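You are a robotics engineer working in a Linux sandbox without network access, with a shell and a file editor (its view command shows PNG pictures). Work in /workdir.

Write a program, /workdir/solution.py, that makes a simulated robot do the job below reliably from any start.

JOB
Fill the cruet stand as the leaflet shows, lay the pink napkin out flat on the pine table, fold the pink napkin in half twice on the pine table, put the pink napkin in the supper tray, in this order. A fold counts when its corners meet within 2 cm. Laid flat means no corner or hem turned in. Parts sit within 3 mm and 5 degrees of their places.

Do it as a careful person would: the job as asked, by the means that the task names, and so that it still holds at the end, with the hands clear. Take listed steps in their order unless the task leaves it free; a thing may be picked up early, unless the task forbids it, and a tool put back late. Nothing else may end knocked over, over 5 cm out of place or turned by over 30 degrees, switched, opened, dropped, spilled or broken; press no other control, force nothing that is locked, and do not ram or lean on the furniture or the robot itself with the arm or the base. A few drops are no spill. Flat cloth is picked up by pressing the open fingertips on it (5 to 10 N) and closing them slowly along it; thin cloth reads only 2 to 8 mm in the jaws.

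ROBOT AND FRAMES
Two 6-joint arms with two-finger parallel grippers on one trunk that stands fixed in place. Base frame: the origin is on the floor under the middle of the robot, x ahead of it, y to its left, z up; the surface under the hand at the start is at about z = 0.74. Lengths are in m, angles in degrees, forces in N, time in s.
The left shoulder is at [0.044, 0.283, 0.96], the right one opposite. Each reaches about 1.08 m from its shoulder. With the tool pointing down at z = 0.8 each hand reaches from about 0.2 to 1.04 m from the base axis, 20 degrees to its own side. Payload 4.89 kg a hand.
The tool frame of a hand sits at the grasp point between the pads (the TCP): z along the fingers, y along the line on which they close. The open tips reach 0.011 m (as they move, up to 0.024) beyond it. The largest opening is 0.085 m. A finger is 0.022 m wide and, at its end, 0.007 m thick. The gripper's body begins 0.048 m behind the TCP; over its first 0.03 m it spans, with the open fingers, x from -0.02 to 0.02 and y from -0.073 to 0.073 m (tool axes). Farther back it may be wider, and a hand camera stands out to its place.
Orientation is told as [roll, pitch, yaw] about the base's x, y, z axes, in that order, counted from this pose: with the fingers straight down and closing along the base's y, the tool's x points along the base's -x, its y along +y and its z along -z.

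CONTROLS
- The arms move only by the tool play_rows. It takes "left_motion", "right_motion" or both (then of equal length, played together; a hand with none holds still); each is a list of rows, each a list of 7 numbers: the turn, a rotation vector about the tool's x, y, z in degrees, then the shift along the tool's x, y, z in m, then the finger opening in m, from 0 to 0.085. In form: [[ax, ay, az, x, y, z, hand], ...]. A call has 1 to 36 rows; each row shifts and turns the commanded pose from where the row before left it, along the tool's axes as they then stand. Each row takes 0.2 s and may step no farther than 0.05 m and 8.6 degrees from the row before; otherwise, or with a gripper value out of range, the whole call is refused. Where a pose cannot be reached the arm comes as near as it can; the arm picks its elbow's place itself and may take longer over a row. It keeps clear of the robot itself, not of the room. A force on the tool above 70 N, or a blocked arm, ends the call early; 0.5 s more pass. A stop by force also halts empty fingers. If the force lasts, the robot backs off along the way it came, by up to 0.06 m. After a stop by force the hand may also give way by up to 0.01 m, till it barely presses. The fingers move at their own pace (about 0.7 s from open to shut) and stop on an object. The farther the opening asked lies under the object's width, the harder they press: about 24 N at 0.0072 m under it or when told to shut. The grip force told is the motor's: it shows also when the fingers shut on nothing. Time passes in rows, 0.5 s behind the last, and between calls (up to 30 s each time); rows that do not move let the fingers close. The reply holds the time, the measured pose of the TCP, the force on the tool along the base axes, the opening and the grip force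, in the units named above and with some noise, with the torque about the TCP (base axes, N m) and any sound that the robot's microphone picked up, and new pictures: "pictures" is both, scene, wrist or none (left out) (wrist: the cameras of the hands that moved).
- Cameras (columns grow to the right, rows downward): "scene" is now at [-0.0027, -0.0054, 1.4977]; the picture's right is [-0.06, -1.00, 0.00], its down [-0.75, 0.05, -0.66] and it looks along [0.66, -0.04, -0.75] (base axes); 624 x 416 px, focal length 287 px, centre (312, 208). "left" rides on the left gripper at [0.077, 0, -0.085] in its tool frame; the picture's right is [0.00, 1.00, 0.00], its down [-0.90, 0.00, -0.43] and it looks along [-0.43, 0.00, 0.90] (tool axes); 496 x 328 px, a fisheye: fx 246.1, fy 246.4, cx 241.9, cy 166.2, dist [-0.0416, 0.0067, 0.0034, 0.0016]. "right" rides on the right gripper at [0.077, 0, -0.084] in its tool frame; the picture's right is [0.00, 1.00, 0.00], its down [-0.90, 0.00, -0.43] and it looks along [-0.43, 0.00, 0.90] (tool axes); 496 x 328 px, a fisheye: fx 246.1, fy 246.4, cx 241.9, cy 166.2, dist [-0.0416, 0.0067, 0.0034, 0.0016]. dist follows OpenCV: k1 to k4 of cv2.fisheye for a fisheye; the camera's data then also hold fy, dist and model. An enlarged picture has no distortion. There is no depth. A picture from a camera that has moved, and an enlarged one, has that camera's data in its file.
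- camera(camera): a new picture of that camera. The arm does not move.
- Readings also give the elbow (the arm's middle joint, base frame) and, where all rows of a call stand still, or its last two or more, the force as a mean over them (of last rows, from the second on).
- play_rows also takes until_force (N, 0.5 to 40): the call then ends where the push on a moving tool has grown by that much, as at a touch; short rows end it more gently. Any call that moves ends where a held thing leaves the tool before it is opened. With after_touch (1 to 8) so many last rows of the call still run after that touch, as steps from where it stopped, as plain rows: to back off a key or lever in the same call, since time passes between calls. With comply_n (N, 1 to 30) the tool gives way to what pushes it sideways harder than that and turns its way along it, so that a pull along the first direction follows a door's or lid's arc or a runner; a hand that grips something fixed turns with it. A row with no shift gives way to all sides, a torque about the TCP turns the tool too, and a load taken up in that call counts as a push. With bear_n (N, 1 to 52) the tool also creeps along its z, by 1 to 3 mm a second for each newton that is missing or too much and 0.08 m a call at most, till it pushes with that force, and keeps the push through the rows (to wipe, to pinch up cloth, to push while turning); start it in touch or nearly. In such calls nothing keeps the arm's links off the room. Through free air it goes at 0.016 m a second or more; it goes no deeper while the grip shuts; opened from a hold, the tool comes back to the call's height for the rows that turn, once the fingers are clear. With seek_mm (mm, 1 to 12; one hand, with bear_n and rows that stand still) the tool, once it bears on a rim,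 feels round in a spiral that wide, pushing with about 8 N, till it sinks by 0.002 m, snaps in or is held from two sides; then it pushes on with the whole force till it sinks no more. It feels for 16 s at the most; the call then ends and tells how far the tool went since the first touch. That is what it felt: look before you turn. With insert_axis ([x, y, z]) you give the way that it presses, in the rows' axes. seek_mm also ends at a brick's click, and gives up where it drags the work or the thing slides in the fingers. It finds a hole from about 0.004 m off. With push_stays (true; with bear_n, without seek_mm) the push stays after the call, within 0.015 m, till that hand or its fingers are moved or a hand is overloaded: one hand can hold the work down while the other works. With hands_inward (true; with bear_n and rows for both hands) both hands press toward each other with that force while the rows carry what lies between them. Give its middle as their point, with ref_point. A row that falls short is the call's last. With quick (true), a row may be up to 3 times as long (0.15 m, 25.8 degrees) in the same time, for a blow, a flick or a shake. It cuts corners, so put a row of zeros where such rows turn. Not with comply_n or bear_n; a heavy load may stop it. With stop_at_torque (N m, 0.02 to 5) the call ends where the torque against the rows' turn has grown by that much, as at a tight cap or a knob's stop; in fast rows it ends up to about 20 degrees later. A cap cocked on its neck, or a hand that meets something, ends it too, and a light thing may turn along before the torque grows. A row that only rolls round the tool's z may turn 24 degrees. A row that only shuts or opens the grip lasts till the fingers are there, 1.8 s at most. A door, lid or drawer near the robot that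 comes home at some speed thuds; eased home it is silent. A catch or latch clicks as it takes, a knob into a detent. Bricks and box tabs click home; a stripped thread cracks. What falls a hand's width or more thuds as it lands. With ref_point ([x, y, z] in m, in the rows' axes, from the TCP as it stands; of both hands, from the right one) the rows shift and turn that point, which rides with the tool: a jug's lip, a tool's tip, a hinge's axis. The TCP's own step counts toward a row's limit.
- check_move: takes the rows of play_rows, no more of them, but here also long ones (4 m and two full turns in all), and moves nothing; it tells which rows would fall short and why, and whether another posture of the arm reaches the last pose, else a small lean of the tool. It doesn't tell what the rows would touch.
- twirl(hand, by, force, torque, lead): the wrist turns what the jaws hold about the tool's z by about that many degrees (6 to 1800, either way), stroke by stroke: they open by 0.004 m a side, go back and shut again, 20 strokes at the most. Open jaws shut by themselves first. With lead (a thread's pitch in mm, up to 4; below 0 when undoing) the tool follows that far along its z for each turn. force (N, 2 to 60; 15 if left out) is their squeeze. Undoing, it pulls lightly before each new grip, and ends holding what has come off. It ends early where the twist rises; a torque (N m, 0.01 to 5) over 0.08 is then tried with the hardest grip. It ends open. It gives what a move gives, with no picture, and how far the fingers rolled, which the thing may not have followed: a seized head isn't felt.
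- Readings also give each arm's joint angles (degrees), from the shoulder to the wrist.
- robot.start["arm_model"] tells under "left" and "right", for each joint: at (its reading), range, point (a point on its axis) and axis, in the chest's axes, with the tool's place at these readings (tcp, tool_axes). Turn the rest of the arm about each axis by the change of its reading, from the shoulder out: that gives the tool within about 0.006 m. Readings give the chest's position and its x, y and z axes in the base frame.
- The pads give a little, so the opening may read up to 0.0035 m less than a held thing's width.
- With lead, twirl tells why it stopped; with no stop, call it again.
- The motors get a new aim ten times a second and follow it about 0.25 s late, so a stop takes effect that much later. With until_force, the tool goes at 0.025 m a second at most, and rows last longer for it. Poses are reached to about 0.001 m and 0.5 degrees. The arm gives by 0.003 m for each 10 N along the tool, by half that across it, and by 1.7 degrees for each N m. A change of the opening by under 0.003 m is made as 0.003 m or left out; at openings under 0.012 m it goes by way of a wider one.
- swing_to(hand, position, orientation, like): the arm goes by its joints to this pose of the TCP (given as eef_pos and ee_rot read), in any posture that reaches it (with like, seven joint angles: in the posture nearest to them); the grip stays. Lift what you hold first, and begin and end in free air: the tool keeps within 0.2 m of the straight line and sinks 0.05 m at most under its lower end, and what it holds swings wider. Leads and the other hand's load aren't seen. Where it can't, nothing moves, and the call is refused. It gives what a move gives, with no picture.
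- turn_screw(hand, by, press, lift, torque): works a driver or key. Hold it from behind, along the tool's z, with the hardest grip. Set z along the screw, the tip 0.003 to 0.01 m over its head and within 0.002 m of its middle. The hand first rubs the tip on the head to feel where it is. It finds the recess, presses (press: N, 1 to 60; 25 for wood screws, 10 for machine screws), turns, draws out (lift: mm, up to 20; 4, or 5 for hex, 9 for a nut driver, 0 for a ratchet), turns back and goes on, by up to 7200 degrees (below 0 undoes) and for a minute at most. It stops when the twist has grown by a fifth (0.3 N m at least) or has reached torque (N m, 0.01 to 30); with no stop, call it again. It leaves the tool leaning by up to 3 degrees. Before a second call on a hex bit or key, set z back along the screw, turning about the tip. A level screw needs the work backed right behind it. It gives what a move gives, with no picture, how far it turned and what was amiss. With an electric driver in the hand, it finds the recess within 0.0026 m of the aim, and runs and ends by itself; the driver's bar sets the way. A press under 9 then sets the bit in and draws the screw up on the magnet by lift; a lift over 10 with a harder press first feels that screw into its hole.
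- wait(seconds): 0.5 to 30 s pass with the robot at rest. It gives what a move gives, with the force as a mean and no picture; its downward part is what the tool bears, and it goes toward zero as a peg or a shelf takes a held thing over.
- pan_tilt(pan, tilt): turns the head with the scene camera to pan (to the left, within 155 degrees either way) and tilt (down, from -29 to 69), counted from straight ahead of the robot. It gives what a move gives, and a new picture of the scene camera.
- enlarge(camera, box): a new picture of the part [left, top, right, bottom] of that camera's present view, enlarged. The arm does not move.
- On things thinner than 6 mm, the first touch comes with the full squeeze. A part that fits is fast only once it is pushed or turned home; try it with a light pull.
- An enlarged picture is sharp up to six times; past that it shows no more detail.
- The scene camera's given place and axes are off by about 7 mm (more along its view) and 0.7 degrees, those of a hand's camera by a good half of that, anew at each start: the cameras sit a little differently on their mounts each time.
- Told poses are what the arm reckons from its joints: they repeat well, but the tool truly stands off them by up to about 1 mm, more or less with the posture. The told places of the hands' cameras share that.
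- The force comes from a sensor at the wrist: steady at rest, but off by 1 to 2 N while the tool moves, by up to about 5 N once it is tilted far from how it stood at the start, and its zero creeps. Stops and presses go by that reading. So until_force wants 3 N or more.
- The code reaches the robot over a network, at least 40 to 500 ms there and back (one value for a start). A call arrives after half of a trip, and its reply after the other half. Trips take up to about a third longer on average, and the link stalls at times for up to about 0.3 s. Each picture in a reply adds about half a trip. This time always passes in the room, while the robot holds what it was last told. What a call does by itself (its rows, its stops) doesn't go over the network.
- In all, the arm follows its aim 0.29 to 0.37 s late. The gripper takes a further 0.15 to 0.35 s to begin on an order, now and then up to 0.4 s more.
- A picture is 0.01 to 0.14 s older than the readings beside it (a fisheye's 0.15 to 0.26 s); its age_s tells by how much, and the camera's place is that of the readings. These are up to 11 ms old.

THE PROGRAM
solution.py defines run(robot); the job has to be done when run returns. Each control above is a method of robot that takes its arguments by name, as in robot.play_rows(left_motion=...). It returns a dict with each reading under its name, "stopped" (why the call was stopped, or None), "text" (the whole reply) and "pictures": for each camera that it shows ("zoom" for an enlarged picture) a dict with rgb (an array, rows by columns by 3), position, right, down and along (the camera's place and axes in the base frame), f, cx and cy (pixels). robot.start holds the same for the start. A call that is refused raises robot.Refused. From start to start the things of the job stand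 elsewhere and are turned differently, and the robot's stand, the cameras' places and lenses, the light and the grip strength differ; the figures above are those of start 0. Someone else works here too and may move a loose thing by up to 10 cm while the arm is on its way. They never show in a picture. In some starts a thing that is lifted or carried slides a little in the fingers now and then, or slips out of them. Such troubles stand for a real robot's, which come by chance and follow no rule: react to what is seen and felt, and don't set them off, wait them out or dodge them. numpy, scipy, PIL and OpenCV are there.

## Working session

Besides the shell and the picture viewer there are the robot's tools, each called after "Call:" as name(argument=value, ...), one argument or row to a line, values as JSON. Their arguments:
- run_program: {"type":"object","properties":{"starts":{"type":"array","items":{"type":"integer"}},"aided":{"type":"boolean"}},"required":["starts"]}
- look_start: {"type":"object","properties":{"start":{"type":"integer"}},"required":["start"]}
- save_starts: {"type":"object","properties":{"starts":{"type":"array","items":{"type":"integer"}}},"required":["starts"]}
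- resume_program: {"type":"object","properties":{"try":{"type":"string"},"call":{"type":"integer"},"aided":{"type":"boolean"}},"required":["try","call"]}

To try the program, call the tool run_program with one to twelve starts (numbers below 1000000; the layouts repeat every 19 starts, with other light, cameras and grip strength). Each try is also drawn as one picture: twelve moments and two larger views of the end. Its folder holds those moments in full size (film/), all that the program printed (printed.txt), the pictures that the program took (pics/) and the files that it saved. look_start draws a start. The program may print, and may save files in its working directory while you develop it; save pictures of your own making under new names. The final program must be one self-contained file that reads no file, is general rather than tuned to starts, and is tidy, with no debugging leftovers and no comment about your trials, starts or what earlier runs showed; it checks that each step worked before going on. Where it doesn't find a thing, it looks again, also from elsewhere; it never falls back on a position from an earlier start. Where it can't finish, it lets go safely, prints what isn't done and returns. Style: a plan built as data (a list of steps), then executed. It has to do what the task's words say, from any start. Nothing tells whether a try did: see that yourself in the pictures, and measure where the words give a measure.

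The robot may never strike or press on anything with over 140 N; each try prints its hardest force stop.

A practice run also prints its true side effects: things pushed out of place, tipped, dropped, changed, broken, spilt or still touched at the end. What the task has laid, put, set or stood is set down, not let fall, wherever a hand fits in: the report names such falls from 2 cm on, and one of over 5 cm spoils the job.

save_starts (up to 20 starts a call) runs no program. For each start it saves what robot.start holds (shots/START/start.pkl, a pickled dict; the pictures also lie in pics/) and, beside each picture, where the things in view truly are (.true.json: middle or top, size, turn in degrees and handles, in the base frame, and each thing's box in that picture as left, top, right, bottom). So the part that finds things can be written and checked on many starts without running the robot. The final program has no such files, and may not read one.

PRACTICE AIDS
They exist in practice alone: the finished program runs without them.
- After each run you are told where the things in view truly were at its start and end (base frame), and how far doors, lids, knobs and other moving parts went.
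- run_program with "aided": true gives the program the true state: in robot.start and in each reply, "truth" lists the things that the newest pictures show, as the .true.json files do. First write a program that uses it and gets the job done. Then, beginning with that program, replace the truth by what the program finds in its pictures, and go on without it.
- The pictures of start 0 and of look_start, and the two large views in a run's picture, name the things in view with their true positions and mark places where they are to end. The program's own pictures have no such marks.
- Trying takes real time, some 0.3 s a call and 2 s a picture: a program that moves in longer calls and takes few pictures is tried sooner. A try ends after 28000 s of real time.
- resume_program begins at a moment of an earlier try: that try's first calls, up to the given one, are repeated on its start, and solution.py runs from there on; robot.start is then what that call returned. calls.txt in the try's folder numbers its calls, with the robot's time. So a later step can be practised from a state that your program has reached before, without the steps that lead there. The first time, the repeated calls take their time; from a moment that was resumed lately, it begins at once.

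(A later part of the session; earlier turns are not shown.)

```bash
cd /workdir && cat dev/p6*.py
```

```text
# ---------------------------------------------------------------- handling the parts

LOOK_HEIGHT, CARRY_HEIGHT = 0.155, 0.122
GRIP_PLAY, RELEASE_PLAY = 0.02, 0.008
FALLEN_PITCH = -30


class Hold(namedtuple("Hold", "name hand width foot axes")):
    """A part in the fingers: their opening, and the part's foot and axes in the tool's frame."""

    @classmethod
    def of(cls, rig, name, hand, stance):
        pose = rig.pose(hand)
        return cls(name, hand, pose.opening, pose.axes.T @ (stance.foot - pose.position), pose.axes.T @ stance.axes)

    def stance(self, rig):
        pose = rig.pose(self.hand)
        return Stance(pose.position + pose.axes @ self.foot, pose.axes @ self.axes)

    def lasts(self, rig):
        return abs(rig.width(self.hand) - self.width) < 0.005

    def standing(self, foot, axes):
        """The pose nearest to these axes in which the part stands upright with its foot at this point."""
        top = axes @ self.axes[:, 2]
        axes = turn_about(np.cross(top, [0, 0, 1]), np.degrees(np.arccos(min(top[2], 1.0)))) @ axes
        return Pose(foot - axes @ self.foot, axes)


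def grip_pose(shape, foot, yaw, pitch, play):
    axes = tool_axes(yaw, pitch)
    tips = foot + [0, 0, shape.tips + 0.011 * abs(np.sin(np.radians(pitch)))]
    return Pose(tips - axes[:, 2] * fingertip(shape.held), axes, shape.held + play)


def best_grip(hand, shape, foot, pitch, play, posts):
    """(merit, pose) of the way round to hold a part at this place that leaves the hand the most room."""
    options = [(-1.0, None)]
    for yaw in range(-120, 121, 10):
        pose = grip_pose(shape, foot, yaw, pitch, play)
        if reach_to_spare(hand, pose.position + [0, 0, CARRY_HEIGHT + 0.01], pose.axes) > 0.004:
            room = room_left(hand_points(pose), posts)
            options.append((min(room, 0.008) + 0.1 * min(room, 0.025) - 1e-5 * abs(yaw) - 2e-4 * abs(pitch), pose))
    return max(options, key=lambda option: option[0])


def best_seating(scene, name, hand, pitch):
    """(merit, pose) of the hand that holds the part in its place."""
    posts = scene.posts(without=[name, "mustard pot"] if PARTS[name].shape is LID else [name])
    return best_grip(hand, PARTS[name].shape, foot_in(scene.stand, name), pitch, RELEASE_PLAY, posts)


def choose_grip(scene, name):
    """The hand and its poses for taking the part, if it is on the table, and for setting it into the stand."""
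    options = []
    for hand, pitch in itertools.product(HANDS, (0, -15, -28)):
        take = put = best_seating(scene, name, hand, pitch)
        if name in scene.loose:
            take = best_grip(hand, PARTS[name].shape, scene.loose[name].foot, pitch, GRIP_PLAY, scene.posts(without=[name]))
        options.append((min(take[0], put[0]), hand, take[1], put[1]))
        if options[-1][0] > 0.004:
            break
    merit, *choice = max(options, key=lambda option: option[0])
    if merit < -0.02:
        raise Trouble(f"no hand can reach both the {name} and its place")
    return choice


def hand_edges(scene, hand, points, solids=()):
    """The edges in a close-up of these points from the hand's camera."""
    rig = scene.rig
    return Edges(rig.close_up(hand, points), [*finger_solids(rig.pose(hand)), *solids])


def close_on(scene, name, hand, pose, width):
    """Go down to the pose by feel, and close the fingers on the part, which has this width there."""
    rig = scene.rig
    if rig.move({hand: [pose]}, until_force=4):
        raise Trouble(f"the fingers met something on their way down to the {name}")
    rig.grip({hand: 0.0})
    rig.go({hand: [Pose()]})
    note("grip", name, rig.width(hand))
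    if abs(rig.width(hand) - width + 0.001) > 0.004:
        raise Trouble(f"the fingers did not close on the {name}")


def take_part(scene, name, hand, pose):
    """Look at the upright part from close by, close the fingers on it and note how it sits in them."""
    rig, shape, foot = scene.rig, PARTS[name].shape, scene.loose[name].foot
    height = shape.profile[-1][1]
    scene.park(set(HANDS) - {hand})
    scene.travel({hand: pose._replace(position=at_height(pose.position, LOOK_HEIGHT), opening=0.07)})
    edges = hand_edges(scene, hand, box_around(foot, 0.04, height))
    seen, support = fit_part(edges, POT_OUTSIDE if shape is POT else shape, foot, 0.012)
    note("look", name, seen, support)
    if support < 0.6:
        scene.ruled_out[name].append(scene.loose[name])
        raise Trouble(f"the {name} is not where it was")
    if shape is POT and shows_mouth(edges.view, seen) == scene.pot_upturned:
        scene.pot_upturned = not scene.pot_upturned
        raise Trouble(f"the {name} stands the other way up")
    pose = pose._replace(position=pose.position + seen - foot)
    above = pose.position + [0, 0, height - shape.tips + 0.008]
    rig.go({hand: [pose._replace(position=at_height(above, LOOK_HEIGHT))]})
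    rig.go({hand: [Pose(np.maximum(above, at_height(above, 0.13)))]})
    close_on(scene, name, hand, pose, shape.held)
    edges = hand_edges(scene, hand, box_around(seen, 0.03, height))
    foot, support = fit_part(edges, POT_OUTSIDE if scene.pot_upturned else shape, seen, 0.005)
    note("held", name, foot, support, mm(foot - seen))
    if support < 0.5:
        raise Trouble(f"the {name} does not sit well in the fingers")
    del scene.loose[name]
    scene.hold = Hold.of(rig, name, hand, Stance(foot))


def set_on_table(scene, keep_free=()):
    """Stand the held part on the freest spot near the hand, away from the places to keep free, and let it go.

    For a part that was taken lying, the fingers then point toward the robot.
    """
    rig, hold, posts = scene.rig, scene.hold, np.vstack([scene.posts(), posts_at(keep_free, 0.0, 0.0)])
    hand = hold.hand
    axes = rig.aim[hand].axes if hold.axes[2, 2] < -0.7 else tool_axes(0, FALLEN_PITCH + 90)

    def holding(spot, height):
        return hold.standing(at_height(spot, height), axes)._replace(opening=0.0)

    def merit(spot):
        low, high = holding(spot, 0.0), holding(spot, CARRY_HEIGHT)
        return (min(reach_to_spare(hand, pose.position, pose.axes) - 0.02 for pose in (low, high)) > 0,
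                min(room_left(hand_points(low._replace(opening=0.07)), posts), 0.025)
                + room_left(at_height([spot], 0.0), posts) - 0.02 * distance(spot, rig.aim[hand].position[:2]))

    spots = Grid((0.45, -0.3), (0.85, 0.55), 0.03).xy.reshape(-1, 2)
    spot = max(spots[scene.is_open_table(spots, 0.08) & ~scene.tray.holds(spots, TRAY_HALF)], key=merit)
    rig.go({hand: [raised(rig.aim[hand], max(TABLE_Z + CARRY_HEIGHT - hold.stance(rig).foot[2], 0.0))]}, speed=0.15)
    over = holding(spot, CARRY_HEIGHT)
    scene.travel({hand: over._replace(axes=tool_axes(yaw_of(axes)))}, load=hold.foot[2])
    rig.go({hand: [over, holding(spot, 0.025)]}, speed=0.12)
    rig.move({hand: [holding(spot, -0.01)]}, until_force=4)
    note("set on table", hold.stance(rig))
    scene.hold, scene.loose[hold.name] = None, Stance(at_height(spot, 0.0))
    rig.let_go([hand], 0.07)
    rig.move({hand: [raised(rig.aim[hand], CARRY_HEIGHT)]})


def lay_down(scene, name):
    """Take the pot that stands on its head, and lay it on its side with its mouth toward the robot."""
    grips = {hand: best_grip(hand, POT, scene.loose[name].foot, FALLEN_PITCH, GRIP_PLAY, scene.posts(without=[name])) for hand in HANDS}
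    hand = max(HANDS, key=lambda hand: grips[hand][0])
    merit, pose = grips[hand]
    if merit < 0:
        raise Trouble(f"there is no room to turn the {name} over")
    take_part(scene, name, hand, pose)
    radius, height = POT.profile[1]
    turn = turn_about([0, 0, 1], yaw_of(pose.axes))
    far_side = scene.hold.stance(scene.rig).foot + turn @ [radius, 0, height / 2]
    scene.hold = Hold.of(scene.rig, name, hand, Stance(far_side, turn @ turn_about([0, 1, 0], -90)))
    scene.pot_upturned = False
    set_on_table(scene)
    scene.loose[name] = Stance.fallen(POT, Frame(scene.loose[name].foot[:2], 180.0))
    scene.lift_hands([hand])


def fallen_grip(hand, shape, stance):
    """The pose for taking a fallen part by its waist, with the hand leaning over its top."""
    radius, length = shape.profile[1]
    yaw = -SIDE[hand] * np.clip(-SIDE[hand] * heading(-stance.axes[:, 2]), -150, 179)
    axes = tool_axes(yaw, FALLEN_PITCH)
    waist = stance.foot + 0.6 * length * stance.axes[:, 2]
    tips = waist + axes[:, 2] * (radius - 0.009) / -axes[2, 2]
    return Pose(tips - axes[:, 2] * fingertip(2 * radius), axes, 2 * radius + 0.024)


def clear_the_way(scene, points):
    """Set aside the upright parts that stand where a hand with these points has to go."""
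    for name, stance in list(scene.loose.items()):
        if not stance.lies() and room_left(points, part_posts(PARTS[name].shape, stance)) < 0.006:
            hand, taking, _ = choose_grip(scene, name)
            take_part(scene, name, hand, taking)
            set_on_table(scene, points[:, :2])


def stand_up(scene, name):
    """Take a part that has fallen over, turn it upright and set it on the table."""
    rig, shape, expected = scene.rig, PARTS[name].shape, scene.loose[name]
    middle = at_height(expected.foot + 0.03 * expected.axes[:, 2], LOOK_HEIGHT)
    hand = max(HANDS, key=lambda hand: reach_to_spare(hand, middle))
    scene.travel({hand: Pose(middle, tool_axes(wrap(heading(expected.axes[:, 2]) + 90, 180)), WIDE_OPEN)})
    sight = scene.hand_sight(hand, rig.close_up(hand, box_around(middle, 0.11, 0.06))).without(stand_contents(scene.stand, scene.seated))
    stance = find_part(sight, Grid.around(middle, 0.08, 0.004), True, name, [], FAINT_MATCH)
    note("fallen", expected, stance)
    if not stance or not stance.lies():
        scene.ruled_out[name].append(expected)
        return
    if shape is POT and stance.axes[:, 2] @ expected.axes[:, 2] < 0:
        stance = stance.end_for_end(POT.profile[1][1])

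    def merit(hand):
        pose = fallen_grip(hand, shape, stance)
        reach = reach_to_spare(hand, raised(pose, CARRY_HEIGHT).position, pose.axes)
        return min(reach, 0.05) + 0.05 * (pose.axes[:2, 2] @ -stance.axes[:2, 2])

    hand = max(HANDS, key=merit)
    pose = fallen_grip(hand, shape, stance)
    scene.loose[name] = stance
    clear_the_way(scene, hand_points(pose))
    scene.park(set(HANDS) - {hand})
    scene.travel({hand: raised(pose, CARRY_HEIGHT)})
    rig.go({hand: [raised(pose, CARRY_HEIGHT), raised(pose, 0.09)]}, speed=0.12)
    close_on(scene, name, hand, pose, 2 * shape.profile[1][0])
    del scene.loose[name]
    aligned = Frame(rig.tips(hand)[:2], yaw_of(pose.axes) + 180)
    body = aligned.to_local(stance.foot + stance.axes[:, 2] * shape.profile[1][1] / 2)
    scene.hold = Hold.of(rig, name, hand, Stance.fallen(shape, Frame(aligned.to_base([body[0], 0.0]), aligned.yaw)))
    set_on_table(scene)


# ---------------------------------------------------------------- filling the stand

def sight_place(scene, reach):
    """Where the held part's foot is to go, as the hand's camera sees it now; or None."""
    hold = scene.hold
    if not hold.lasts(scene.rig):
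        raise Trouble(f"the {hold.name} has slipped out of the fingers")
    part, solids = PARTS[hold.name], part_solids(PARTS[hold.name].shape, *hold.stance(scene.rig))
    if part.shape is LID:
        pot = foot_in(scene.stand, "mustard pot")
        seen, support = fit_part(hand_edges(scene, hold.hand, box_around(pot, 0.04, 0.05), solids), POT, pot, reach, STAND_TOP)
        note("hole", hold.name, seen, support)
        return at_height(seen, part.seat) if support > 0.6 else None
    near = Frame(scene.stand.to_base([np.clip(part.hole, -0.04, 0.04), 0.0]), scene.stand.yaw)
    solids += stand_contents(scene.stand, scene.seated)
    edges = hand_edges(scene, hold.hand, at_height(near.corners((0.095, 0.045)), STAND_TOP), solids)
    stand, support = refit_stand(edges, scene.stand, reach)
    note("hole", hold.name, foot_in(stand, hold.name), stand.yaw, support)
    if support < 0.55:
        return None
    scene.stand = stand
    return foot_in(stand, hold.name)


def set_in_place(scene, axes):
    """Carry the held part over its place, with the tool about in these axes, and lower it until it stands there."""
    rig, name, hand = scene.rig, scene.hold.name, scene.hold.hand
    part, goal = PARTS[name], foot_in(scene.stand, name)
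    depth = 0.006 if part.shape is LID else STAND_TOP - part.seat

    def holding(height):
        return {hand: [scene.hold.standing(goal + [0, 0, height], axes)]}

    def way_left():
        return scene.hold.stance(rig).foot[2] - goal[2]

    rig.go({hand: [raised(rig.aim[hand], CARRY_HEIGHT)]}, speed=0.15)
    scene.travel({hand: holding(CARRY_HEIGHT - part.seat)[hand][0]}, load=scene.hold.foot[2])
    goal = sight_place(scene, 0.01)
    if goal is None:
        raise Trouble("the stand is not where it was")
    rig.go(holding(CARRY_HEIGHT - part.seat), speed=0.12)
    rig.go(holding(depth + 0.03), speed=0.12)
    rig.settle([hand])
    again = sight_place(scene, 0.004)
    goal = goal if again is None else again
    rig.go(holding(depth + 0.015), speed=0.06)
    rig.settle([hand])
    rig.move(holding(-0.005), speed=0.01, until_force=4)
    note("down", name, scene.hold.stance(rig).foot - goal)
    if way_left() > depth - 0.003:
        rig.move({hand: [Pose()] * 3}, bear_n=8, seek_mm=3, insert_axis=(rig.aim[hand].axes.T @ [0, 0, -1]).tolist())
        note("sought", name, scene.hold.stance(rig).foot - goal, rig.reading["text"][:600])
    elif way_left() > 0.002:
        rig.move({hand: [raised(rig.aim[hand], -way_left() - 0.003)]}, speed=0.01, until_force=8)
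        note("pushed", name, scene.hold.stance(rig).foot - goal)
    if way_left() > max(depth - 0.002, 0.006):
        raise Trouble(f"the {name} does not go into its place")
    scene.hold = None
    rig.grip({hand: part.shape.held + RELEASE_PLAY})
    rig.go({hand: [Pose()]})
    rig.persist({hand: [Pose(at_height(rig.aim[hand].position, LOOK_HEIGHT + 0.01))]}, speed=0.12)


def is_in_place(scene, name, hand, pose):
    """Whether the hand's camera sees the part in its place, from over this pose or else from another side."""
    part, goal = PARTS[name], foot_in(scene.stand, name)
    for turn in np.copysign([0, 40, 80], -yaw_of(pose.axes)):
        over = Pose(at_height(pose.position, LOOK_HEIGHT + 0.01), turn_about([0, 0, 1], turn) @ pose.axes, 0.07)
        if turn and min(room_left(hand_points(over), scene.posts()), reach_to_spare(hand, over.position, over.axes)) < 0.012:
            break
        scene.travel({hand: over})
        edges = hand_edges(scene, hand, box_around(goal, 0.035, part.seat + part.shape.profile[-1][1]))
        seen, support = fit_part(edges, part.shape, goal, 0.005, STAND_TOP - part.seat)
        note("seated", name, seen - goal, support)
        if support > 0.65 and distance(seen, goal) < 0.004:
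            return True
    return False


def seat_part(scene, name):
    if name not in scene.loose or scene.stand.holds(scene.loose[name].foot, STAND_HALF):
        hand, _, seating = choose_grip(scene, name)
        if is_in_place(scene, name, hand, seating):
            scene.loose.pop(name, None)
            scene.seated.append(name)
            return
        scene.look_over(name, "stand", "tray")
    if scene.pot_upturned and not scene.loose[name].lies():
        lay_down(scene, name)
    if scene.loose[name].lies():
        stand_up(scene, name)
        scene.look_over(name, "stand", "tray")
        if scene.loose[name].lies():
            raise Trouble(f"the {name} does not stand upright")
    hand, taking, seating = choose_grip(scene, name)
    take_part(scene, name, hand, taking)
    set_in_place(scene, seating.axes)
    if not is_in_place(scene, name, hand, seating):
        raise Trouble(f"the {name} does not sit in its place")
    scene.seated.append(name)
```

```bash
cd /workdir && cat dev/p5*.py dev/p9*.py
```

```text
# ---------------------------------------------------------------- the hand among the things

def hand_boxes(opening):
    """Fingers, gripper, camera and wrist as boxes in the tool's frame: ranges of x, y and z."""
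    tip, gap = fingertip(opening), opening / 2
    fingers = [((-half, half), (side * gap, side * (gap + thick)), reach) for side in (-1, 1)
               for half, thick, reach in ((0.011, 0.0075, (tip - 0.038, tip)), (0.014, 0.03, (-0.045, tip - 0.036)))]
    span = 0.056 + 0.2 * opening
    return fingers + [((-0.02, 0.02), (-span, span), (-0.078, -0.045)), ((-0.04, 0.04), (-0.063, 0.063), (-0.15, -0.078)),
                      ((0.04, 0.1), (-0.022, 0.022), (-0.12, -0.068)), ((-0.05, 0.05), (-0.05, 0.05), (-0.3, -0.15))]


def hand_solids(pose, oversize):
    boxes = [box_corners(*box) for box in hand_boxes(pose.opening)]
    return [pose.position + (box + oversize * np.sign(box - box.mean(0))) @ pose.axes.T for box in boxes]


def finger_solids(pose):
    """What of the hand its own camera sees."""
    return hand_solids(pose, 0.0015)[:5]


def hand_points(pose):
    """Points on the hand's underside."""
    upright = pose.axes[2, 2] < -0.85
    points = [box_corners(*(np.linspace(*span, int(abs(span[1] - span[0]) / 0.012) + 2) for span in (x, y)),
                          z[1:] if upright else np.linspace(*z, 3)) for x, y, z in hand_boxes(pose.opening)]
    return pose.position + np.vstack(points) @ pose.axes.T


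def room_left(points, posts):
    """The least gap between the points and upright posts, each (x, y, radius, top over the table)."""
    posts = posts[np.all((posts[:, :2] > points[:, :2].min(0) - 0.1) & (posts[:, :2] < points[:, :2].max(0) + 0.1), 1)]
    aside = np.linalg.norm(points[:, None, :2] - posts[:, :2], axis=-1) - posts[:, 2]
    return float(np.min(np.maximum(aside, points[:, 2:] - TABLE_Z - posts[:, 3]), initial=0.06))


def posts_at(places, radius, top):
    places = np.reshape(places, (-1, 2))
    return np.column_stack([places, np.full(len(places), radius), np.full(len(places), top)])


def part_posts(shape, stance):
    if stance.lies():
        radius, length = shape.profile[1][0], shape.profile[-1][1]
        return posts_at(stance.foot[:2] + np.outer(np.linspace(0.01, length - 0.01, 6), stance.axes[:2, 2]), radius + 0.002, 2 * radius)
    return np.vstack([posts_at(stance.foot[:2], radius, stance.foot[2] - TABLE_Z + height) for radius, height in shape.profile[1:]])


def tray_posts(tray):
    corners = tray.corners(TRAY_HALF - 0.005)
    return np.vstack([posts_at(np.linspace(a, b, 24), 0.007, TRAY_RIM) for a, b in zip(corners, np.roll(corners, 1, 0))])


class Scene:
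    """What is known of the table and the things on it."""

    def __init__(self, rig):
        self.rig = rig
        self.wood = {}                                  # the table's colour in each hand's camera
        self.table = self.grid = self.leaflet = self.stand = None
        self.tray = self.tray_home = None               # it has a home while it stands aside
        self.loose = {}                                 # the stances of the parts on the table
        self.ruled_out = {name: [] for name in PARTS}   # stances that a closer look has not borne out
        self.pot_upturned = False                       # whether the mustard pot was last seen standing on its head
        self.hold = None                                # the part that is in the fingers
        self.seated = []                                # the parts that are in their places
        self.cloth = np.empty((0, 2))                   # points that the napkin covers
        self.bed = None                                 # the frame at the table's edge where it is spread and folded
        self.misses = 0                                 # how many rounds of spreading it have failed in a row
        self.share_to_beat = 0.0                        # if less of it lies open than this, the last round brought no gain
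        self.hem_tried = False                          # whether a fold has been begun since the last round
        self.least_overhang = 0.0135                    # how far a hem must stick out to be folded; less with each refusal
        self.open_way = None                            # from its middle to where its four corners come together

    def posts(self, without=(), cloth=True):
        """All that stands on the table, as posts."""
        posts = [posts_at(self.cloth if cloth else [], 0.008, 0.04)]
        stances = dict(self.loose)
        if self.stand:
            stances.update({name: Stance(foot_in(self.stand, name)) for name in self.seated})
            block = box_corners(np.linspace(-0.115, 0.115, 17), (-0.026, 0.0, 0.026), [0])[:, :2]
            handle = np.linspace([-HANDLE_HALF, HANDLE_ROW], [HANDLE_HALF, HANDLE_ROW], 11)
            posts += [posts_at(self.stand.to_base(block), 0.011, STAND_TOP), posts_at(self.stand.to_base(handle), 0.0035, HANDLE_TOP)]
        posts += [part_posts(PARTS[name].shape, stance) for name, stance in stances.items() if name not in without]
        if self.tray:
            posts.append(tray_posts(self.tray))
        if self.leaflet:
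            for top in np.linspace(0.03, LEAFLET_TOP, 7):
                row = np.linspace([-LEAFLET_HALF, LEAFLET_LEAN * top], [LEAFLET_HALF, LEAFLET_LEAN * top], 22)
                posts.append(posts_at(self.leaflet.to_base(row), 0.012, top))
            posts.append(posts_at(self.leaflet.to_base(box_corners((-0.17, 0.0, 0.17), (0.14, 0.18), [0])[:, :2]), 0.05, LEAFLET_TOP))
        return np.vstack(posts)

    def is_open_table(self, xy, margin=0.0):
        """Which places lie on the table's top and not behind the leaflet, as the scene camera sees it."""
        inside = self.table.holds(xy, TABLE_HALF - margin)
        if self.leaflet:
            camera = self.leaflet.to_local(self.rig.camera_now("scene").position)
            local = self.leaflet.to_local(xy)
            crossing = camera[0] + (local[..., 0] - camera[0]) * -camera[1] / np.maximum(local[..., 1] - camera[1], 1e-3)
            inside &= ~((local[..., 1] > -0.005 - margin) & (np.abs(crossing) < LEAFLET_HALF + 0.02 + margin))
        return inside

    def routes(self, goals, load=0.0):
        """The hands' ways to poses over the table, round the leaflet and each other; load is how far what they hold hangs under the TCP."""
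        posts = self.posts()
        starts = {hand: self.rig.aim[hand] for hand in goals}
        goals = {hand: completed(goal, starts[hand]) for hand, goal in goals.items()}
        apart = sum(SIDE[hand] * (starts[hand].position[1] + goals[hand].position[1]) / 2 for hand in goals)
        aside = max(0.3 - apart, 0.0) / 2 if len(goals) > 1 else 0.0

        def route(hand, back):
            start, goal = starts[hand], goals[hand]
            halfway = turn_about([0, 0, 1], (yaw_of(goal.axes) - yaw_of(start.axes)) / 2) @ start.axes
            top = max(start.position[2], goal.position[2])
            ends = [np.append(pose.position[:2], top) for pose in (start, goal)]
            ends = [end if reach_to_spare(hand, end, pose.axes) > 0.003 else pose.position for end, pose in zip(ends, (start, goal))]
            middle = np.append((ends[0] + ends[1])[:2] / 2 + [-back, aside * SIDE[hand]], top)
            return [start._replace(position=ends[0]), Pose(middle, halfway, goal.opening), goal._replace(position=ends[1]), goal]

        def room(path):
            between = [a._replace(position=a.position + part * (b.position - a.position), axes=(a, b)[part > 0.5].axes)
                       for a, b in zip(path[:2], path[1:3]) for part in (0.2, 0.4, 0.6, 0.8, 1.0)][:-1]
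            return min(0.015, *(room_left(np.vstack([hand_points(pose), pose.position - [0, 0, load]]), posts) for pose in between))

        return {hand: max((route(hand, back) for back in (0.0, 0.08, 0.16, 0.3)), key=room) for hand in goals}

    def travel(self, goals, load=0.0):
        self.rig.go(self.routes(goals, load), rest=2)
        self.rig.take_bearings(goals)

    def lift_hands(self, hands):
        """Raise the hands over all that stands on the table but the leaflet, and turn the fingers straight down."""
        aims = {hand: self.rig.aim[hand] for hand in hands}
        self.rig.move({hand: [Pose(at_height(aim.position, max(aim.position[2] - TABLE_Z, 0.16)), tool_axes(yaw_of(aim.axes)))]
                       for hand, aim in aims.items()})

    def park(self, hands=HANDS):
        """Take the hands out of the scene camera's view of the table."""
        places = {hand: np.array([0.4, 0.54 * SIDE[hand], 1.1]) for hand in hands}
        away = [hand for hand in hands if distance(self.rig.pose(hand).position, places[hand]) > 0.02]
        if away:
            self.lift_hands(away)
            self.travel({hand: Pose(places[hand], tool_axes()) for hand in away})

    def find_table(self):
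        self.park()
        for pan, tilt in ((None, None), (0, 46), (0, 35), (20, 46), (-20, 46)):
            if pan is not None:
                self.rig.turn_head(pan, tilt)
            view = self.rig.picture("scene")
            self.table = find_table(view)
            if self.table and view.shows(at_height(self.table.corners(TABLE_HALF), 0.0), 8).all():
                break
        if not self.table:
            raise Trouble("the pine table is not in sight")

    def calibrate(self):
        """Learn how the cameras sit on their mounts, from pictures of the table's grain out of many poses."""
        rig, pictures = self.rig, []
        for yaw, height, ahead in ((0, 0.28, -0.14), (70, 0.21, -0.11), (0, 0.16, -0.09), (-70, 0.21, -0.17)):
            self.travel({hand: Pose(at_height(self.table.to_base([ahead, 0.05 + 0.27 * SIDE[hand]]), height),
                                    tool_axes(yaw, 10), WIDE_OPEN) for hand in HANDS})
            pictures += [(hand, rig.picture(hand).picture) for hand in HANDS]
        self.park()
        overhead = [("scene", view.picture) for view in self.scene_views()]
        grid = Grid.over(self.table.corners(TABLE_HALF - 0.01), 0.002)

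        def taken_by(*cameras):
            return [(camera, picture) for camera, picture in pictures + overhead if camera in cameras]

        def views_of(*cameras):
            return [View(picture, rig.errors[camera]) for camera, picture in taken_by(*cameras)]

        for hand in HANDS:
            rig.errors, _ = align_on_grain(taken_by(hand), rig.errors, [hand], grid)
        rig.errors["scene"] = aim_on_grain([picture for _, picture in overhead], views_of(*HANDS), grid)
        for _ in range(2):
            rig.errors, agreement = align_on_grain(pictures + overhead, rig.errors, [*HANDS, "scene"], grid)
        note("calibrated", agreement, np.degrees(rig.errors["scene"][:3]))
        if agreement < 0.75:
            raise Trouble("the cameras' pictures of the table do not agree")
        self.wood = {hand: wood_colour(np.array([log_colours(view.rgb[::4, ::4]) for view in views_of(hand)])) for hand in HANDS}
        table = fit_table(views_of(*HANDS), find_table(rig.picture("scene")) or self.table)
        if not table:
            raise Trouble("the table's near edge is not in sight")
        self.table, self.grid = table, Grid.over(table.corners(TABLE_HALF), 0.004)

    def scene_views(self):
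        return [self.rig.close_up("scene", box_around(self.table.to_base([0.0, across]), (TABLE_HALF[0], 0.24), 0.05))
                for across in (0.42, 0.0, -0.42)]

    def hand_sight(self, hand, view):
        """This view of the hand's camera, sorted by colour, without the fingers."""
        return Sight([view], [colour_shares(view, self.wood[hand])]).without(finger_solids(self.rig.pose(hand)))

    def sight_from_above(self):
        """The table as the hands' cameras see it from several places over it."""
        sight = Sight([])
        for ahead, across in ((-0.24, 0.42), (-0.24, 0.17), (-0.02, 0.17), (-0.02, 0.42)):
            self.travel({hand: Pose(at_height(self.table.to_base([ahead, across * SIDE[hand]]), 0.31), tool_axes(), WIDE_OPEN)
                         for hand in HANDS})
            for hand in HANDS:
                sight += self.hand_sight(hand, self.rig.picture(hand))
        self.park()
        return sight

    def look_over(self, *wanted):
        """Find all things anew with the scene camera. What is wanted and not seen is then sought with the hands' cameras."""
        self.park()
        sight, known = Sight(self.scene_views()), self.stand
        self.leaflet = find_leaflet(sight, self.grid, self.table.holds(self.grid.xy, TABLE_HALF - 0.04)) or self.leaflet
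        self.stand, self.tray, self.loose, self.cloth = None, None, {}, np.empty((0, 2))
        self.take_in(sight, CLEAR_MATCH)
        if self.missing(wanted):
            self.take_in(self.sight_from_above() + sight, FAINT_MATCH)
        self.ruled_out.update({name: [] for name in self.missing(wanted) if name in PARTS})
        if known and self.stand and self.stand.is_near(known, 0.01, 6):
            self.stand = known
        if self.missing(wanted):
            raise Trouble(f"the {self.missing(wanted)[0]} is nowhere to be seen")

    def missing(self, wanted):
        found = {"stand": self.stand, "tray": self.tray, "napkin": len(self.cloth), **self.loose}
        return [name for name in wanted if not found.get(name)]

    def take_in(self, sight, least):
        """Add what this sight shows to the things found so far."""
        allowed = self.is_open_table(self.grid.xy)
        self.tray = self.tray or find_tray(sight, self.grid)
        self.stand = self.stand or find_stand(sight, self.grid, allowed, self.seated)
        if self.stand:
            sight = sight.without(stand_contents(self.stand, self.seated))
        for name in self.missing(set(PARTS) - set(self.seated)):
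            stance = find_part(sight, self.grid, self.is_open_table(self.grid.xy, 0.022), name, self.ruled_out[name], least)
            if stance:
                self.loose[name] = stance
        cloth = None if len(self.cloth) else cloth_mask(sight, self.grid, 0.015, allowed)
        if cloth is not None:
            self.cloth = self.grid.xy[::3, ::3][cloth[::3, ::3]]
            for stance in self.loose.values():
                self.cloth = self.cloth[np.linalg.norm(self.cloth - stance.foot[:2], axis=1) > 0.03]


def survey(scene):
    scene.find_table()
    scene.calibrate()
    scene.look_over("stand", "tray", "napkin", *PARTS)


# ---------------------------------------------------------------- the plan

# A step raises Trouble unless it sees that it has worked. It is then tried again; if the napkin is Spoilt, from FRESH_START on.
Step = namedtuple("Step", "words action arguments", defaults=((),))

FRESH_START = Step("make room for the napkin", make_room)
PLAN = [
    Step("look over the table", survey),
    *(Step(f"set the {name} in its place in the cruet stand", seat_part, (name,)) for name in PARTS),
    FRESH_START,
    Step("lay the napkin out flat", spread_napkin),
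    Step("fold the napkin in half", first_fold),
    Step("fold the napkin in half again", second_fold),
    Step("turn the napkin's open corner to the table's edge", turn_corner_to_edge),
    Step("put the tray back, if it was moved aside", put_tray_back),
    Step("put the napkin in the tray", put_in_tray),
]
TRIES = 8
UNREADABLE = (ValueError, IndexError, cv2.error)        # what a picture may raise that shows nothing of use


def free_hands(scene):
    """Set down what the hands hold, and take them out of the way."""
    rig = scene.rig
    rig.take_bearings(HANDS)
    rig.draw_apart()
    shut = [hand for hand in HANDS if rig.aim[hand].opening == 0]
    if scene.hold and scene.hold.lasts(rig):
        set_on_table(scene)
    elif shut:
        if scene.bed and any(rig.width(hand) > EMPTY_JAWS and rig.tips(hand)[2] > TABLE_Z + 0.05 for hand in shut):
            draw_onto_bed(scene, shut)
        rig.let_go(shut, min(max(map(rig.width, shut)) + 0.025, WIDE_OPEN))
    scene.hold = None
    scene.park()


def carry_out(scene, plan):
    """Execute the steps in their order. Returns those that are not done."""
    index, failures, troubled = 0, Counter(), False
    while index < len(plan) and max(failures.values(), default=0) < TRIES:
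        step = plan[index]
        note("STEP", step.words)
        try:
            if troubled:
                free_hands(scene)
            if troubled and index:
                scene.look_over("stand", "tray")
            step.action(scene, *step.arguments)
            index, troubled = index + 1, False
        except (Trouble, scene.rig.robot.Refused, *UNREADABLE) as trouble:
            print(f"Could not {step.words}: {trouble}.")
            failures[step.words] += 1
            index, troubled = plan.index(FRESH_START) if isinstance(trouble, Spoilt) else index, True
    return plan[index:]


def run(robot):
    scene = Scene(Rig(robot))
    undone = carry_out(scene, PLAN)
    for tidy_up in (free_hands, put_tray_back):
        try:
            tidy_up(scene)
        except (Trouble, robot.Refused, *UNREADABLE) as trouble:
            print(f"Could not tidy up: {trouble}.")
    print("Not done: " + "; ".join(step.words for step in undone) + "." if undone else "The job is done.")
```

```bash
cd /workdir && sed -n 1,330p dev/p8*.py
```

```text
# ---------------------------------------------------------------- taking hold of the napkin

PRESS_FORCE, EMPTY_JAWS = 8, 0.0008
PINCHES = ((0.046, 13), (0.052, 15), (0.058, 17))       # the opening and the press of each try at a corner
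OVERHANG, BITE = 0.021, 0.025
HANG_HEIGHT, MOST_SWAY = 0.325, 15
MOST_CURL = 0.022


class Spoilt(Trouble):
    """The napkin does not lie as an earlier step should have left it."""


def tips_at(xy, height, axes, opening=0.0):
    """The pose with the fingertips at this height over the table."""
    return Pose(at_height(xy, height) - axes[:, 2] * fingertip(opening), axes, opening)


def across_edge(hand, splay=0.0):
    """The axes with which the fingers close along x and the hand's camera is on the outside; splay tips the wrist outwards."""
    return turn_about([1, 0, 0], -splay * SIDE[hand]) @ tool_axes(-90 * SIDE[hand])


def posed(frame, place, height, axes, lean=0.0, opening=0.0):
    """The fingertips at this place of the frame, with axes that turn with it; lean tips the hand along its first axis."""
    return tips_at(frame.to_base(place), height, turn_about([0, 0, 1], frame.yaw) @ turn_about([0, 1, 0], lean) @ axes, opening)


def hem_frame(left, right):
    """The frame in the middle between two points, with its first axis away from one who has them to the left and right."""
    return Frame((left[:2] + right[:2]) / 2, heading(left - right) - 90)


def steepest_lean(scene, poses_at, leans):
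    """The first of these leans at which the hands are in reach and clear of the things on the table."""
    posts = scene.posts(cloth=False)
    for lean in leans:
        poses = {hand: pose._replace(opening=0.025) for hand, pose in poses_at(lean).items()}
        leaving = {hand: drawn_back(pose) for hand, pose in poses.items()}
        if all(reach_to_spare(hand, leaving[hand].position, pose.axes) > 0.006 and room_left(hand_points(pose), posts) > 0.008
               for hand, pose in poses.items()) and scene.rig.reaches([poses, leaving]):
            return lean
    return leans[-1]


def check_held(rig, hands):
    note("  held", [(hand, rig.width(hand)) for hand in hands])
    for hand in hands:
        if rig.width(hand) < EMPTY_JAWS:
            raise Trouble(f"the {hand} hand does not hold the napkin")


def pinch_pose(scene, hand, corner, outward, opening):
    """The pose just over a corner, the way round that leaves the most room, and the turn that then makes the corner point outward."""
    xy, turn = corner.tip + (0.016 + opening / 2) * corner.inward, wrap(heading(outward) - heading(-corner.inward))
    posts = scene.posts(cloth=False)
    other = scene.rig.aim[HANDS[hand == "left"]].position

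    def merit(pose):
        twist = min(twist_to_spare(hand, xy, yaw_of(pose.axes) + part) for part in (0.0, turn))
        camera_away = pose.axes[:, 0] @ unit(pose.position - other)
        return min(room_left(hand_points(pose), posts), 0.015) + 0.002 * camera_away + 0.001 * min(twist, 25)

    return max((tips_at(xy, 0.007, tool_axes(heading(corner.inward) + way), opening) for way in (90, -90)), key=merit), turn


def pinch(scene, hand, corner, outward):
    """Press the open fingertips on a corner and close them along it. Returns the axes that make the corner point outward."""
    rig = scene.rig
    for opening, force in PINCHES:
        scene.travel({hand: raised(pinch_pose(scene, hand, corner, outward, opening)[0], 0.09)})
        seen = sight_corner(scene, hand, corner, 0.03)
        if seen is None and corner.merit > OPEN_CORNER:
            raise Trouble("the napkin's corner is not where it was")
        corner = seen or corner
        pose, turn = pinch_pose(scene, hand, corner, outward, opening)
        rig.go({hand: [raised(pose, 0.06), pose]}, speed=0.12)
        rig.move({hand: [Pose()] * 6}, bear_n=force)
        start = rig.aim[hand].position
        closing = [Pose(start + np.append(corner.inward, 0) * (opening - gap) / 4, None, gap) for gap in np.linspace(opening, 0.007, 6)]
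        rig.move({hand: closing}, rest=1, bear_n=force)
        rig.grip({hand: 0.0})
        rig.persist({hand: [Pose(at_height(rig.aim[hand].position, 0.05))]}, speed=0.06)
        note("  pinch", hand, opening, rig.width(hand) * 1000)
        if rig.width(hand) > EMPTY_JAWS + 0.0004:
            return turn_about([0, 0, 1], turn) @ pose.axes
        rig.let_go([hand], 0.04)
    raise Trouble("the fingers got no hold of the napkin's corner")


def finger_poses(fingers, frame, height):
    """fingers gives each hand's place, axes and opening in the frame of a flat thing."""
    return {hand: posed(frame, place, height, axes, opening=opening) for hand, (place, axes, opening) in fingers.items()}


def slide(rig, fingers, start, goal, level):
    """Press the fingertips on the flat thing under them, whose top is at this level, and move it from one frame to another."""
    def poses(part, height):
        return finger_poses(fingers, start.towards(goal, part), level + height)

    rig.go(in_step([poses(0, 0.025)]), speed=0.12)
    if rig.move(in_step([poses(0, 0.009)]), until_force=8):
        raise Trouble("the fingertips met something in their way")
    rig.move({hand: [Pose()] * 6 for hand in fingers}, bear_n=PRESS_FORCE)
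    sunk = {hand: rig.aim[hand].position[2] - pose.position[2] for hand, pose in poses(0, 0.0).items()}
    way = max(distance(poses(0, 0)[hand].position, poses(1, 0)[hand].position) for hand in fingers)
    count = int(max(way / 0.012, abs(wrap(goal.yaw - start.yaw)) / 5, 2))
    rig.persist(in_step([{hand: raised(pose, sunk[hand]) for hand, pose in poses(part, 0.0).items()}
                         for part in np.arange(1, count + 1) / count]), speed=0.1, rest=1, bear_n=PRESS_FORCE)
    rig.persist(in_step([poses(1, 0.06)]))


def slide_napkin(scene, cloth, fingers, start, goal, marks=None, level=0.0):
    """Slide the napkin if it still lies as it was seen. marks are two pairs of a hand and a corner, by which the start is set right."""
    scene.travel(finger_poses(fingers, start, level + 0.07))
    if marks:
        seen = [sight_corner(scene, hand, corner, 0.02) for hand, corner in marks]
        moved = not any(seen)
        expected = hem_frame(*(corner.tip for _, corner in marks))
        found = hem_frame(*((sighted or corner).tip for sighted, (_, corner) in zip(seen, marks)))
        start = Frame(found.to_base(expected.to_local(start.centre)), start.yaw + found.yaw - expected.yaw)
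    else:
        now = look_at_napkin(scene, cloth.centre)
        moved = now is not None and now.area_beside(cloth) > 0.002
        note("  beside", now and now.area_beside(cloth))
    if moved:
        raise Trouble("the napkin is not where it was")
    slide(scene.rig, fingers, start, goal, level)


def slide_hem_over_edge(scene, cloth, hem, span, marks=None):
    """Slide the napkin, with the hands this far apart behind the hem, till that hangs over the table's edge."""
    fingers = {hand: ([0.04, span / 2 * SIDE[hand]], across_edge(hand), 0.0) for hand in HANDS}
    slide_napkin(scene, cloth, fingers, hem, Frame(scene.bed.to_base([-OVERHANG, 0.0]), scene.bed.yaw), marks)


class Scoop(namedtuple("Scoop", "edge places splay sway lean")):
    """How hands at their places along the table's edge get one finger under what hangs over it.

    splay tips the wrists apart, and sway tips them both away from the nearer shoulder.
    """

    def axes(self):
        return {hand: across_edge(hand, self.splay - self.sway * SIDE[hand] * np.sign(self.edge.centre[1])) for hand in self.places}

    def poses(self, depth, height, opening=WIDE_OPEN):
        """The hands with the outer fingertip so far in from the edge and so high."""
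        inner = direction(-self.lean) * opening / 2
        return {hand: posed(self.edge, [depth + inner[0], self.places[hand]], height + inner[1], axes, self.lean, opening)
                for hand, axes in self.axes().items()}

    def approach(self):
        """From above, round the hem and under it, as deep as the inner finger allows."""
        dip = WIDE_OPEN * np.sin(np.radians(self.lean)) + 0.0105
        return [self.poses(-0.025, 0.05), self.poses(-0.03, -0.01), self.poses(-0.022, dip), self.poses(-0.004, dip)]

    def closing(self):
        return [self.poses(-0.004, 0.002)] + [self.poses(0.002, 0.006, opening) for opening in np.linspace(WIDE_OPEN, 0.008, 9)]


def scoop(scene, places, leans=(-30,), inset=None):
    """Take what hangs over the table's edge by its two faces, and return the hands' axes.

    With an inset the hands take it so far in from its sides, as their cameras see those.
    """
    rig, bed = scene.rig, scene.bed
    splay = np.interp(places["left"] - places["right"], [0.12, 0.2], [9, 0]) if len(places) > 1 else 0
    tighter = Frame(bed.to_base([-0.005, 0.008 * np.sign(bed.centre[1])]), bed.yaw)
    ways = (Scoop(bed, places, splay, sway, lean) for lean in leans for sway in (0, 5, 10, MOST_SWAY))
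    way = next((way for way in ways if rig.reaches(way._replace(edge=tighter).approach())), None)
    if way is None:
        raise Trouble("the hands cannot get under the table's edge")
    scene.travel(way.approach()[0])
    for hand in places if inset else ():
        side = Corner(bed.to_base([0.0, places[hand] + inset * SIDE[hand]]), direction(bed.yaw - 45 * SIDE[hand]), 0.0)
        side = sight_corner(scene, hand, side, 0.02)
        if side is None:
            raise Trouble("the napkin does not hang over the table's edge")
        way = way._replace(places={**way.places, hand: bed.to_local(side.tip)[1] - inset * SIDE[hand]})
        overhang = overhang_at(rig.picture(hand), Frame(bed.to_base([0.0, way.places[hand]]), bed.yaw))
        note("  sticks out", overhang)
        if overhang < scene.least_overhang:
            scene.least_overhang -= 0.0015
            raise Spoilt("the hem droops too much for a finger to lift it")
    rig.go(in_step(way.approach()[1:-1]), speed=0.1)
    rig.go(in_step(way.approach()[-1:] + way.closing()), speed=0.05)
    rig.go(in_step([way.poses(0.002, 0.006, 0.0)]), rest=4)
    gauge(scene, f"scooped {way.lean} {way.sway}")
    check_held(rig, places)
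    return way.axes()


def draw_onto_bed(scene, hands):
    """Bring what these hands hold aloft of the napkin down on the bed, so that the rest of it trails onto the table."""
    rig = scene.rig
    middle = np.mean([rig.tips(hand) for hand in hands], 0)
    stations = [at_height(scene.bed.to_base([depth, 0.0]), height)
                for depth, height in ((-0.02, max(middle[2] - TABLE_Z, 0.13)), (-0.02, 0.13), (0.1, 0.07), (0.29, 0.03))]
    rig.move({hand: [Pose(rig.aim[hand].position + station - middle) for station in stations] for hand in hands}, speed=0.15)


# ---------------------------------------------------------------- the bed: the napkin's place at the table's near edge

BED_DEPTH, ROOM_WANTED = NAPKIN + 0.018, 0.024


def choose_bed(scene):
    """The stretch of the table's near edge with the most room for the napkin and the hands, and how much that is."""
    posts = scene.posts(cloth=False)
    sheet = box_corners(np.linspace(0, BED_DEPTH, 21), np.linspace(-NAPKIN / 2, NAPKIN / 2, 21), [0])[:, :2]
    places, axes = {hand: 0.125 * SIDE[hand] for hand in HANDS}, {hand: across_edge(hand) for hand in HANDS}
    options = []
    for across in np.arange(-0.2, 0.201, 0.01):
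        bed = Frame(scene.table.to_base([-TABLE_HALF[0], scene.table.to_local([0.5, across])[1]]), scene.table.yaw)
        scooping = Scoop(bed, places, 0, MOST_SWAY, -30).approach()
        if all(reach_to_spare(hand, pose.position, pose.axes) > 0.033 for poses in scooping for hand, pose in poses.items()):
            laying = [posed(bed, [BED_DEPTH - BITE, places[hand]], 0.016, axes[hand], 20, 0.025) for hand in HANDS]
            room = room_left(np.vstack([at_height(bed.to_base(sheet), 0.0), *map(hand_points, laying)]), posts)
            options.append((min(room, 0.04) + 0.2 * room - 0.08 * abs(across), room, bed))
    if not options:
        raise Trouble("the table's near edge is out of reach")
    _, room, bed = max(options, key=lambda option: option[0])
    return bed, room


def tray_hand(scene):
    return HANDS[int(scene.tray.centre[1] < 0)]


def tray_has_moved(scene):
    """Look at the tray once more, past the arm that is over it."""
    known = scene.tray
    sight = Sight([scene.rig.close_up("scene", box_around(known.centre, 0.28))])
    scene.tray = find_tray(sight, Grid.around(known.centre, 0.32, 0.004), known) or known
    return scene.tray is not known


def shift_tray(scene, goal):
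    """Slide the empty tray to this frame with the fingertips on its floor."""
    start, fingers = scene.tray, {tray_hand(scene): ([0.0, 0.0], tool_axes(), 0.07)}
    scene.travel(finger_poses(fingers, start, 0.08))
    if tray_has_moved(scene):
        raise Trouble("the tray is not where it was")
    scene.tray_home = scene.tray_home or start
    slide(scene.rig, fingers, start, Frame(goal.centre, start.yaw + wrap(goal.yaw - start.yaw, 180)), TRAY_FLOOR)
    scene.look_over("stand", "tray")
    note("  tray slid", scene.tray, goal)
    if not scene.tray.is_near(goal, 0.025, 12, 180):
        raise Trouble("the tray has not followed the fingers")


def make_room(scene):
    """Choose the bed; where the tray leaves too little room for it, slide the tray aside for the time being."""
    scene.look_over("stand", "tray")
    tray, aside = scene.tray, SIDE[tray_hand(scene)] * left_of(direction(scene.table.yaw))
    options = []
    for shift in (0.0, 0.06, 0.09, 0.12):
        scene.tray = Frame(tray.centre + shift * aside, tray.yaw)
        if not shift or scene.is_open_table(scene.tray.corners(TRAY_HALF)).all():
            bed, room = choose_bed(scene)
            options.append((min(room, ROOM_WANTED) - 0.05 * shift - 0.003 * (shift > 0), bed, scene.tray))
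    _, scene.bed, goal = max(options, key=lambda option: option[0])
    note("  bed", scene.bed, goal.centre - tray.centre)
    scene.tray = tray
    if distance(goal.centre, tray.centre) > 0:
        shift_tray(scene, goal)


def put_tray_back(scene):
    if scene.tray_home:
        scene.look_over("stand", "tray")
        shift_tray(scene, scene.tray_home)
        scene.tray_home = None


def see_napkin(scene):
    """Take the hands aside and look for the napkin on its bed, else all over the table."""
    scene.lift_hands(HANDS)
    scene.travel({hand: Pose(at_height(scene.bed.to_base([0.08, 0.38 * SIDE[hand]]), 0.22), tool_axes(-45 * SIDE[hand])) for hand in HANDS})
    around = scene.bed.to_base([NAPKIN / 2, 0.0])
    cloth = look_at_napkin(scene, around)
    if cloth is None or np.abs(cloth.outline - around).max() > 0.23:
        scene.look_over("stand", "tray", "napkin")
        cloth = look_at_napkin(scene, scene.cloth.mean(0))
    if cloth is None:
        raise Trouble("the napkin is not in sight")
    return cloth


def find_napkin(scene):
    """See the napkin; what hangs over the table's edge is first drawn back onto it."""
    for _ in range(4):
        cloth = see_napkin(scene)
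        overhang = -scene.bed.to_local(cloth.outline)[:, 0].min()
        if overhang < 0.006:
            return cloth
        note("  overhang", overhang)
        start = Frame(cloth.centre, scene.bed.yaw)
        inside = ndimage.distance_transform_edt(cloth.mask) * cloth.grid.cell
        margin = min(0.8 * inside.max(), 0.05)
        places = start.to_local(cloth.grid.xy[inside >= margin])
        fingers = {HANDS[int(cloth.centre[1] < 0)]: (places[np.argmax(places[:, 0] - np.abs(places[:, 1]) / 2)], tool_axes(), 1.5 * margin)}
        slide_napkin(scene, cloth, fingers, start, Frame(start.to_base([overhang + 0.018, 0.0]), start.yaw))
    raise Trouble("the napkin hangs over the table's edge")


def check_folded(cloth, times):
    if not cloth.is_folded(times, 0.015 if times else MOST_CURL):
        raise Spoilt(f"the napkin does not lie {('flat', 'folded in half', 'folded in four')[times]}")
    return cloth


# ---------------------------------------------------------------- laying the napkin out

HANDS_APART = 0.225
LAYERED, NEARLY_FLAT = 0.65, 0.96       # shares of the napkin's area that lie open


def pair_merit(cloth, left, right):
    """How likely two corners are to be the ends of one hem that lies open, and to lie well for the hands."""
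    span = distance(left.tip, right.tip)
    if not 0.08 < span < NAPKIN + 0.02:
        return -1.0
    hem = hem_frame(left.tip, right.tip)
    depth = hem.to_local(cloth.outline)[:, 0]
    uncrossed = direction(hem.yaw)[0]
    whole = (span > NAPKIN - 0.014) * (1.2 + 0.5 * (min(left.merit, right.merit) > OPEN_CORNER))
    return (left.merit + right.merit + span + whole - 8 * min(depth.max(), -depth.min())
```

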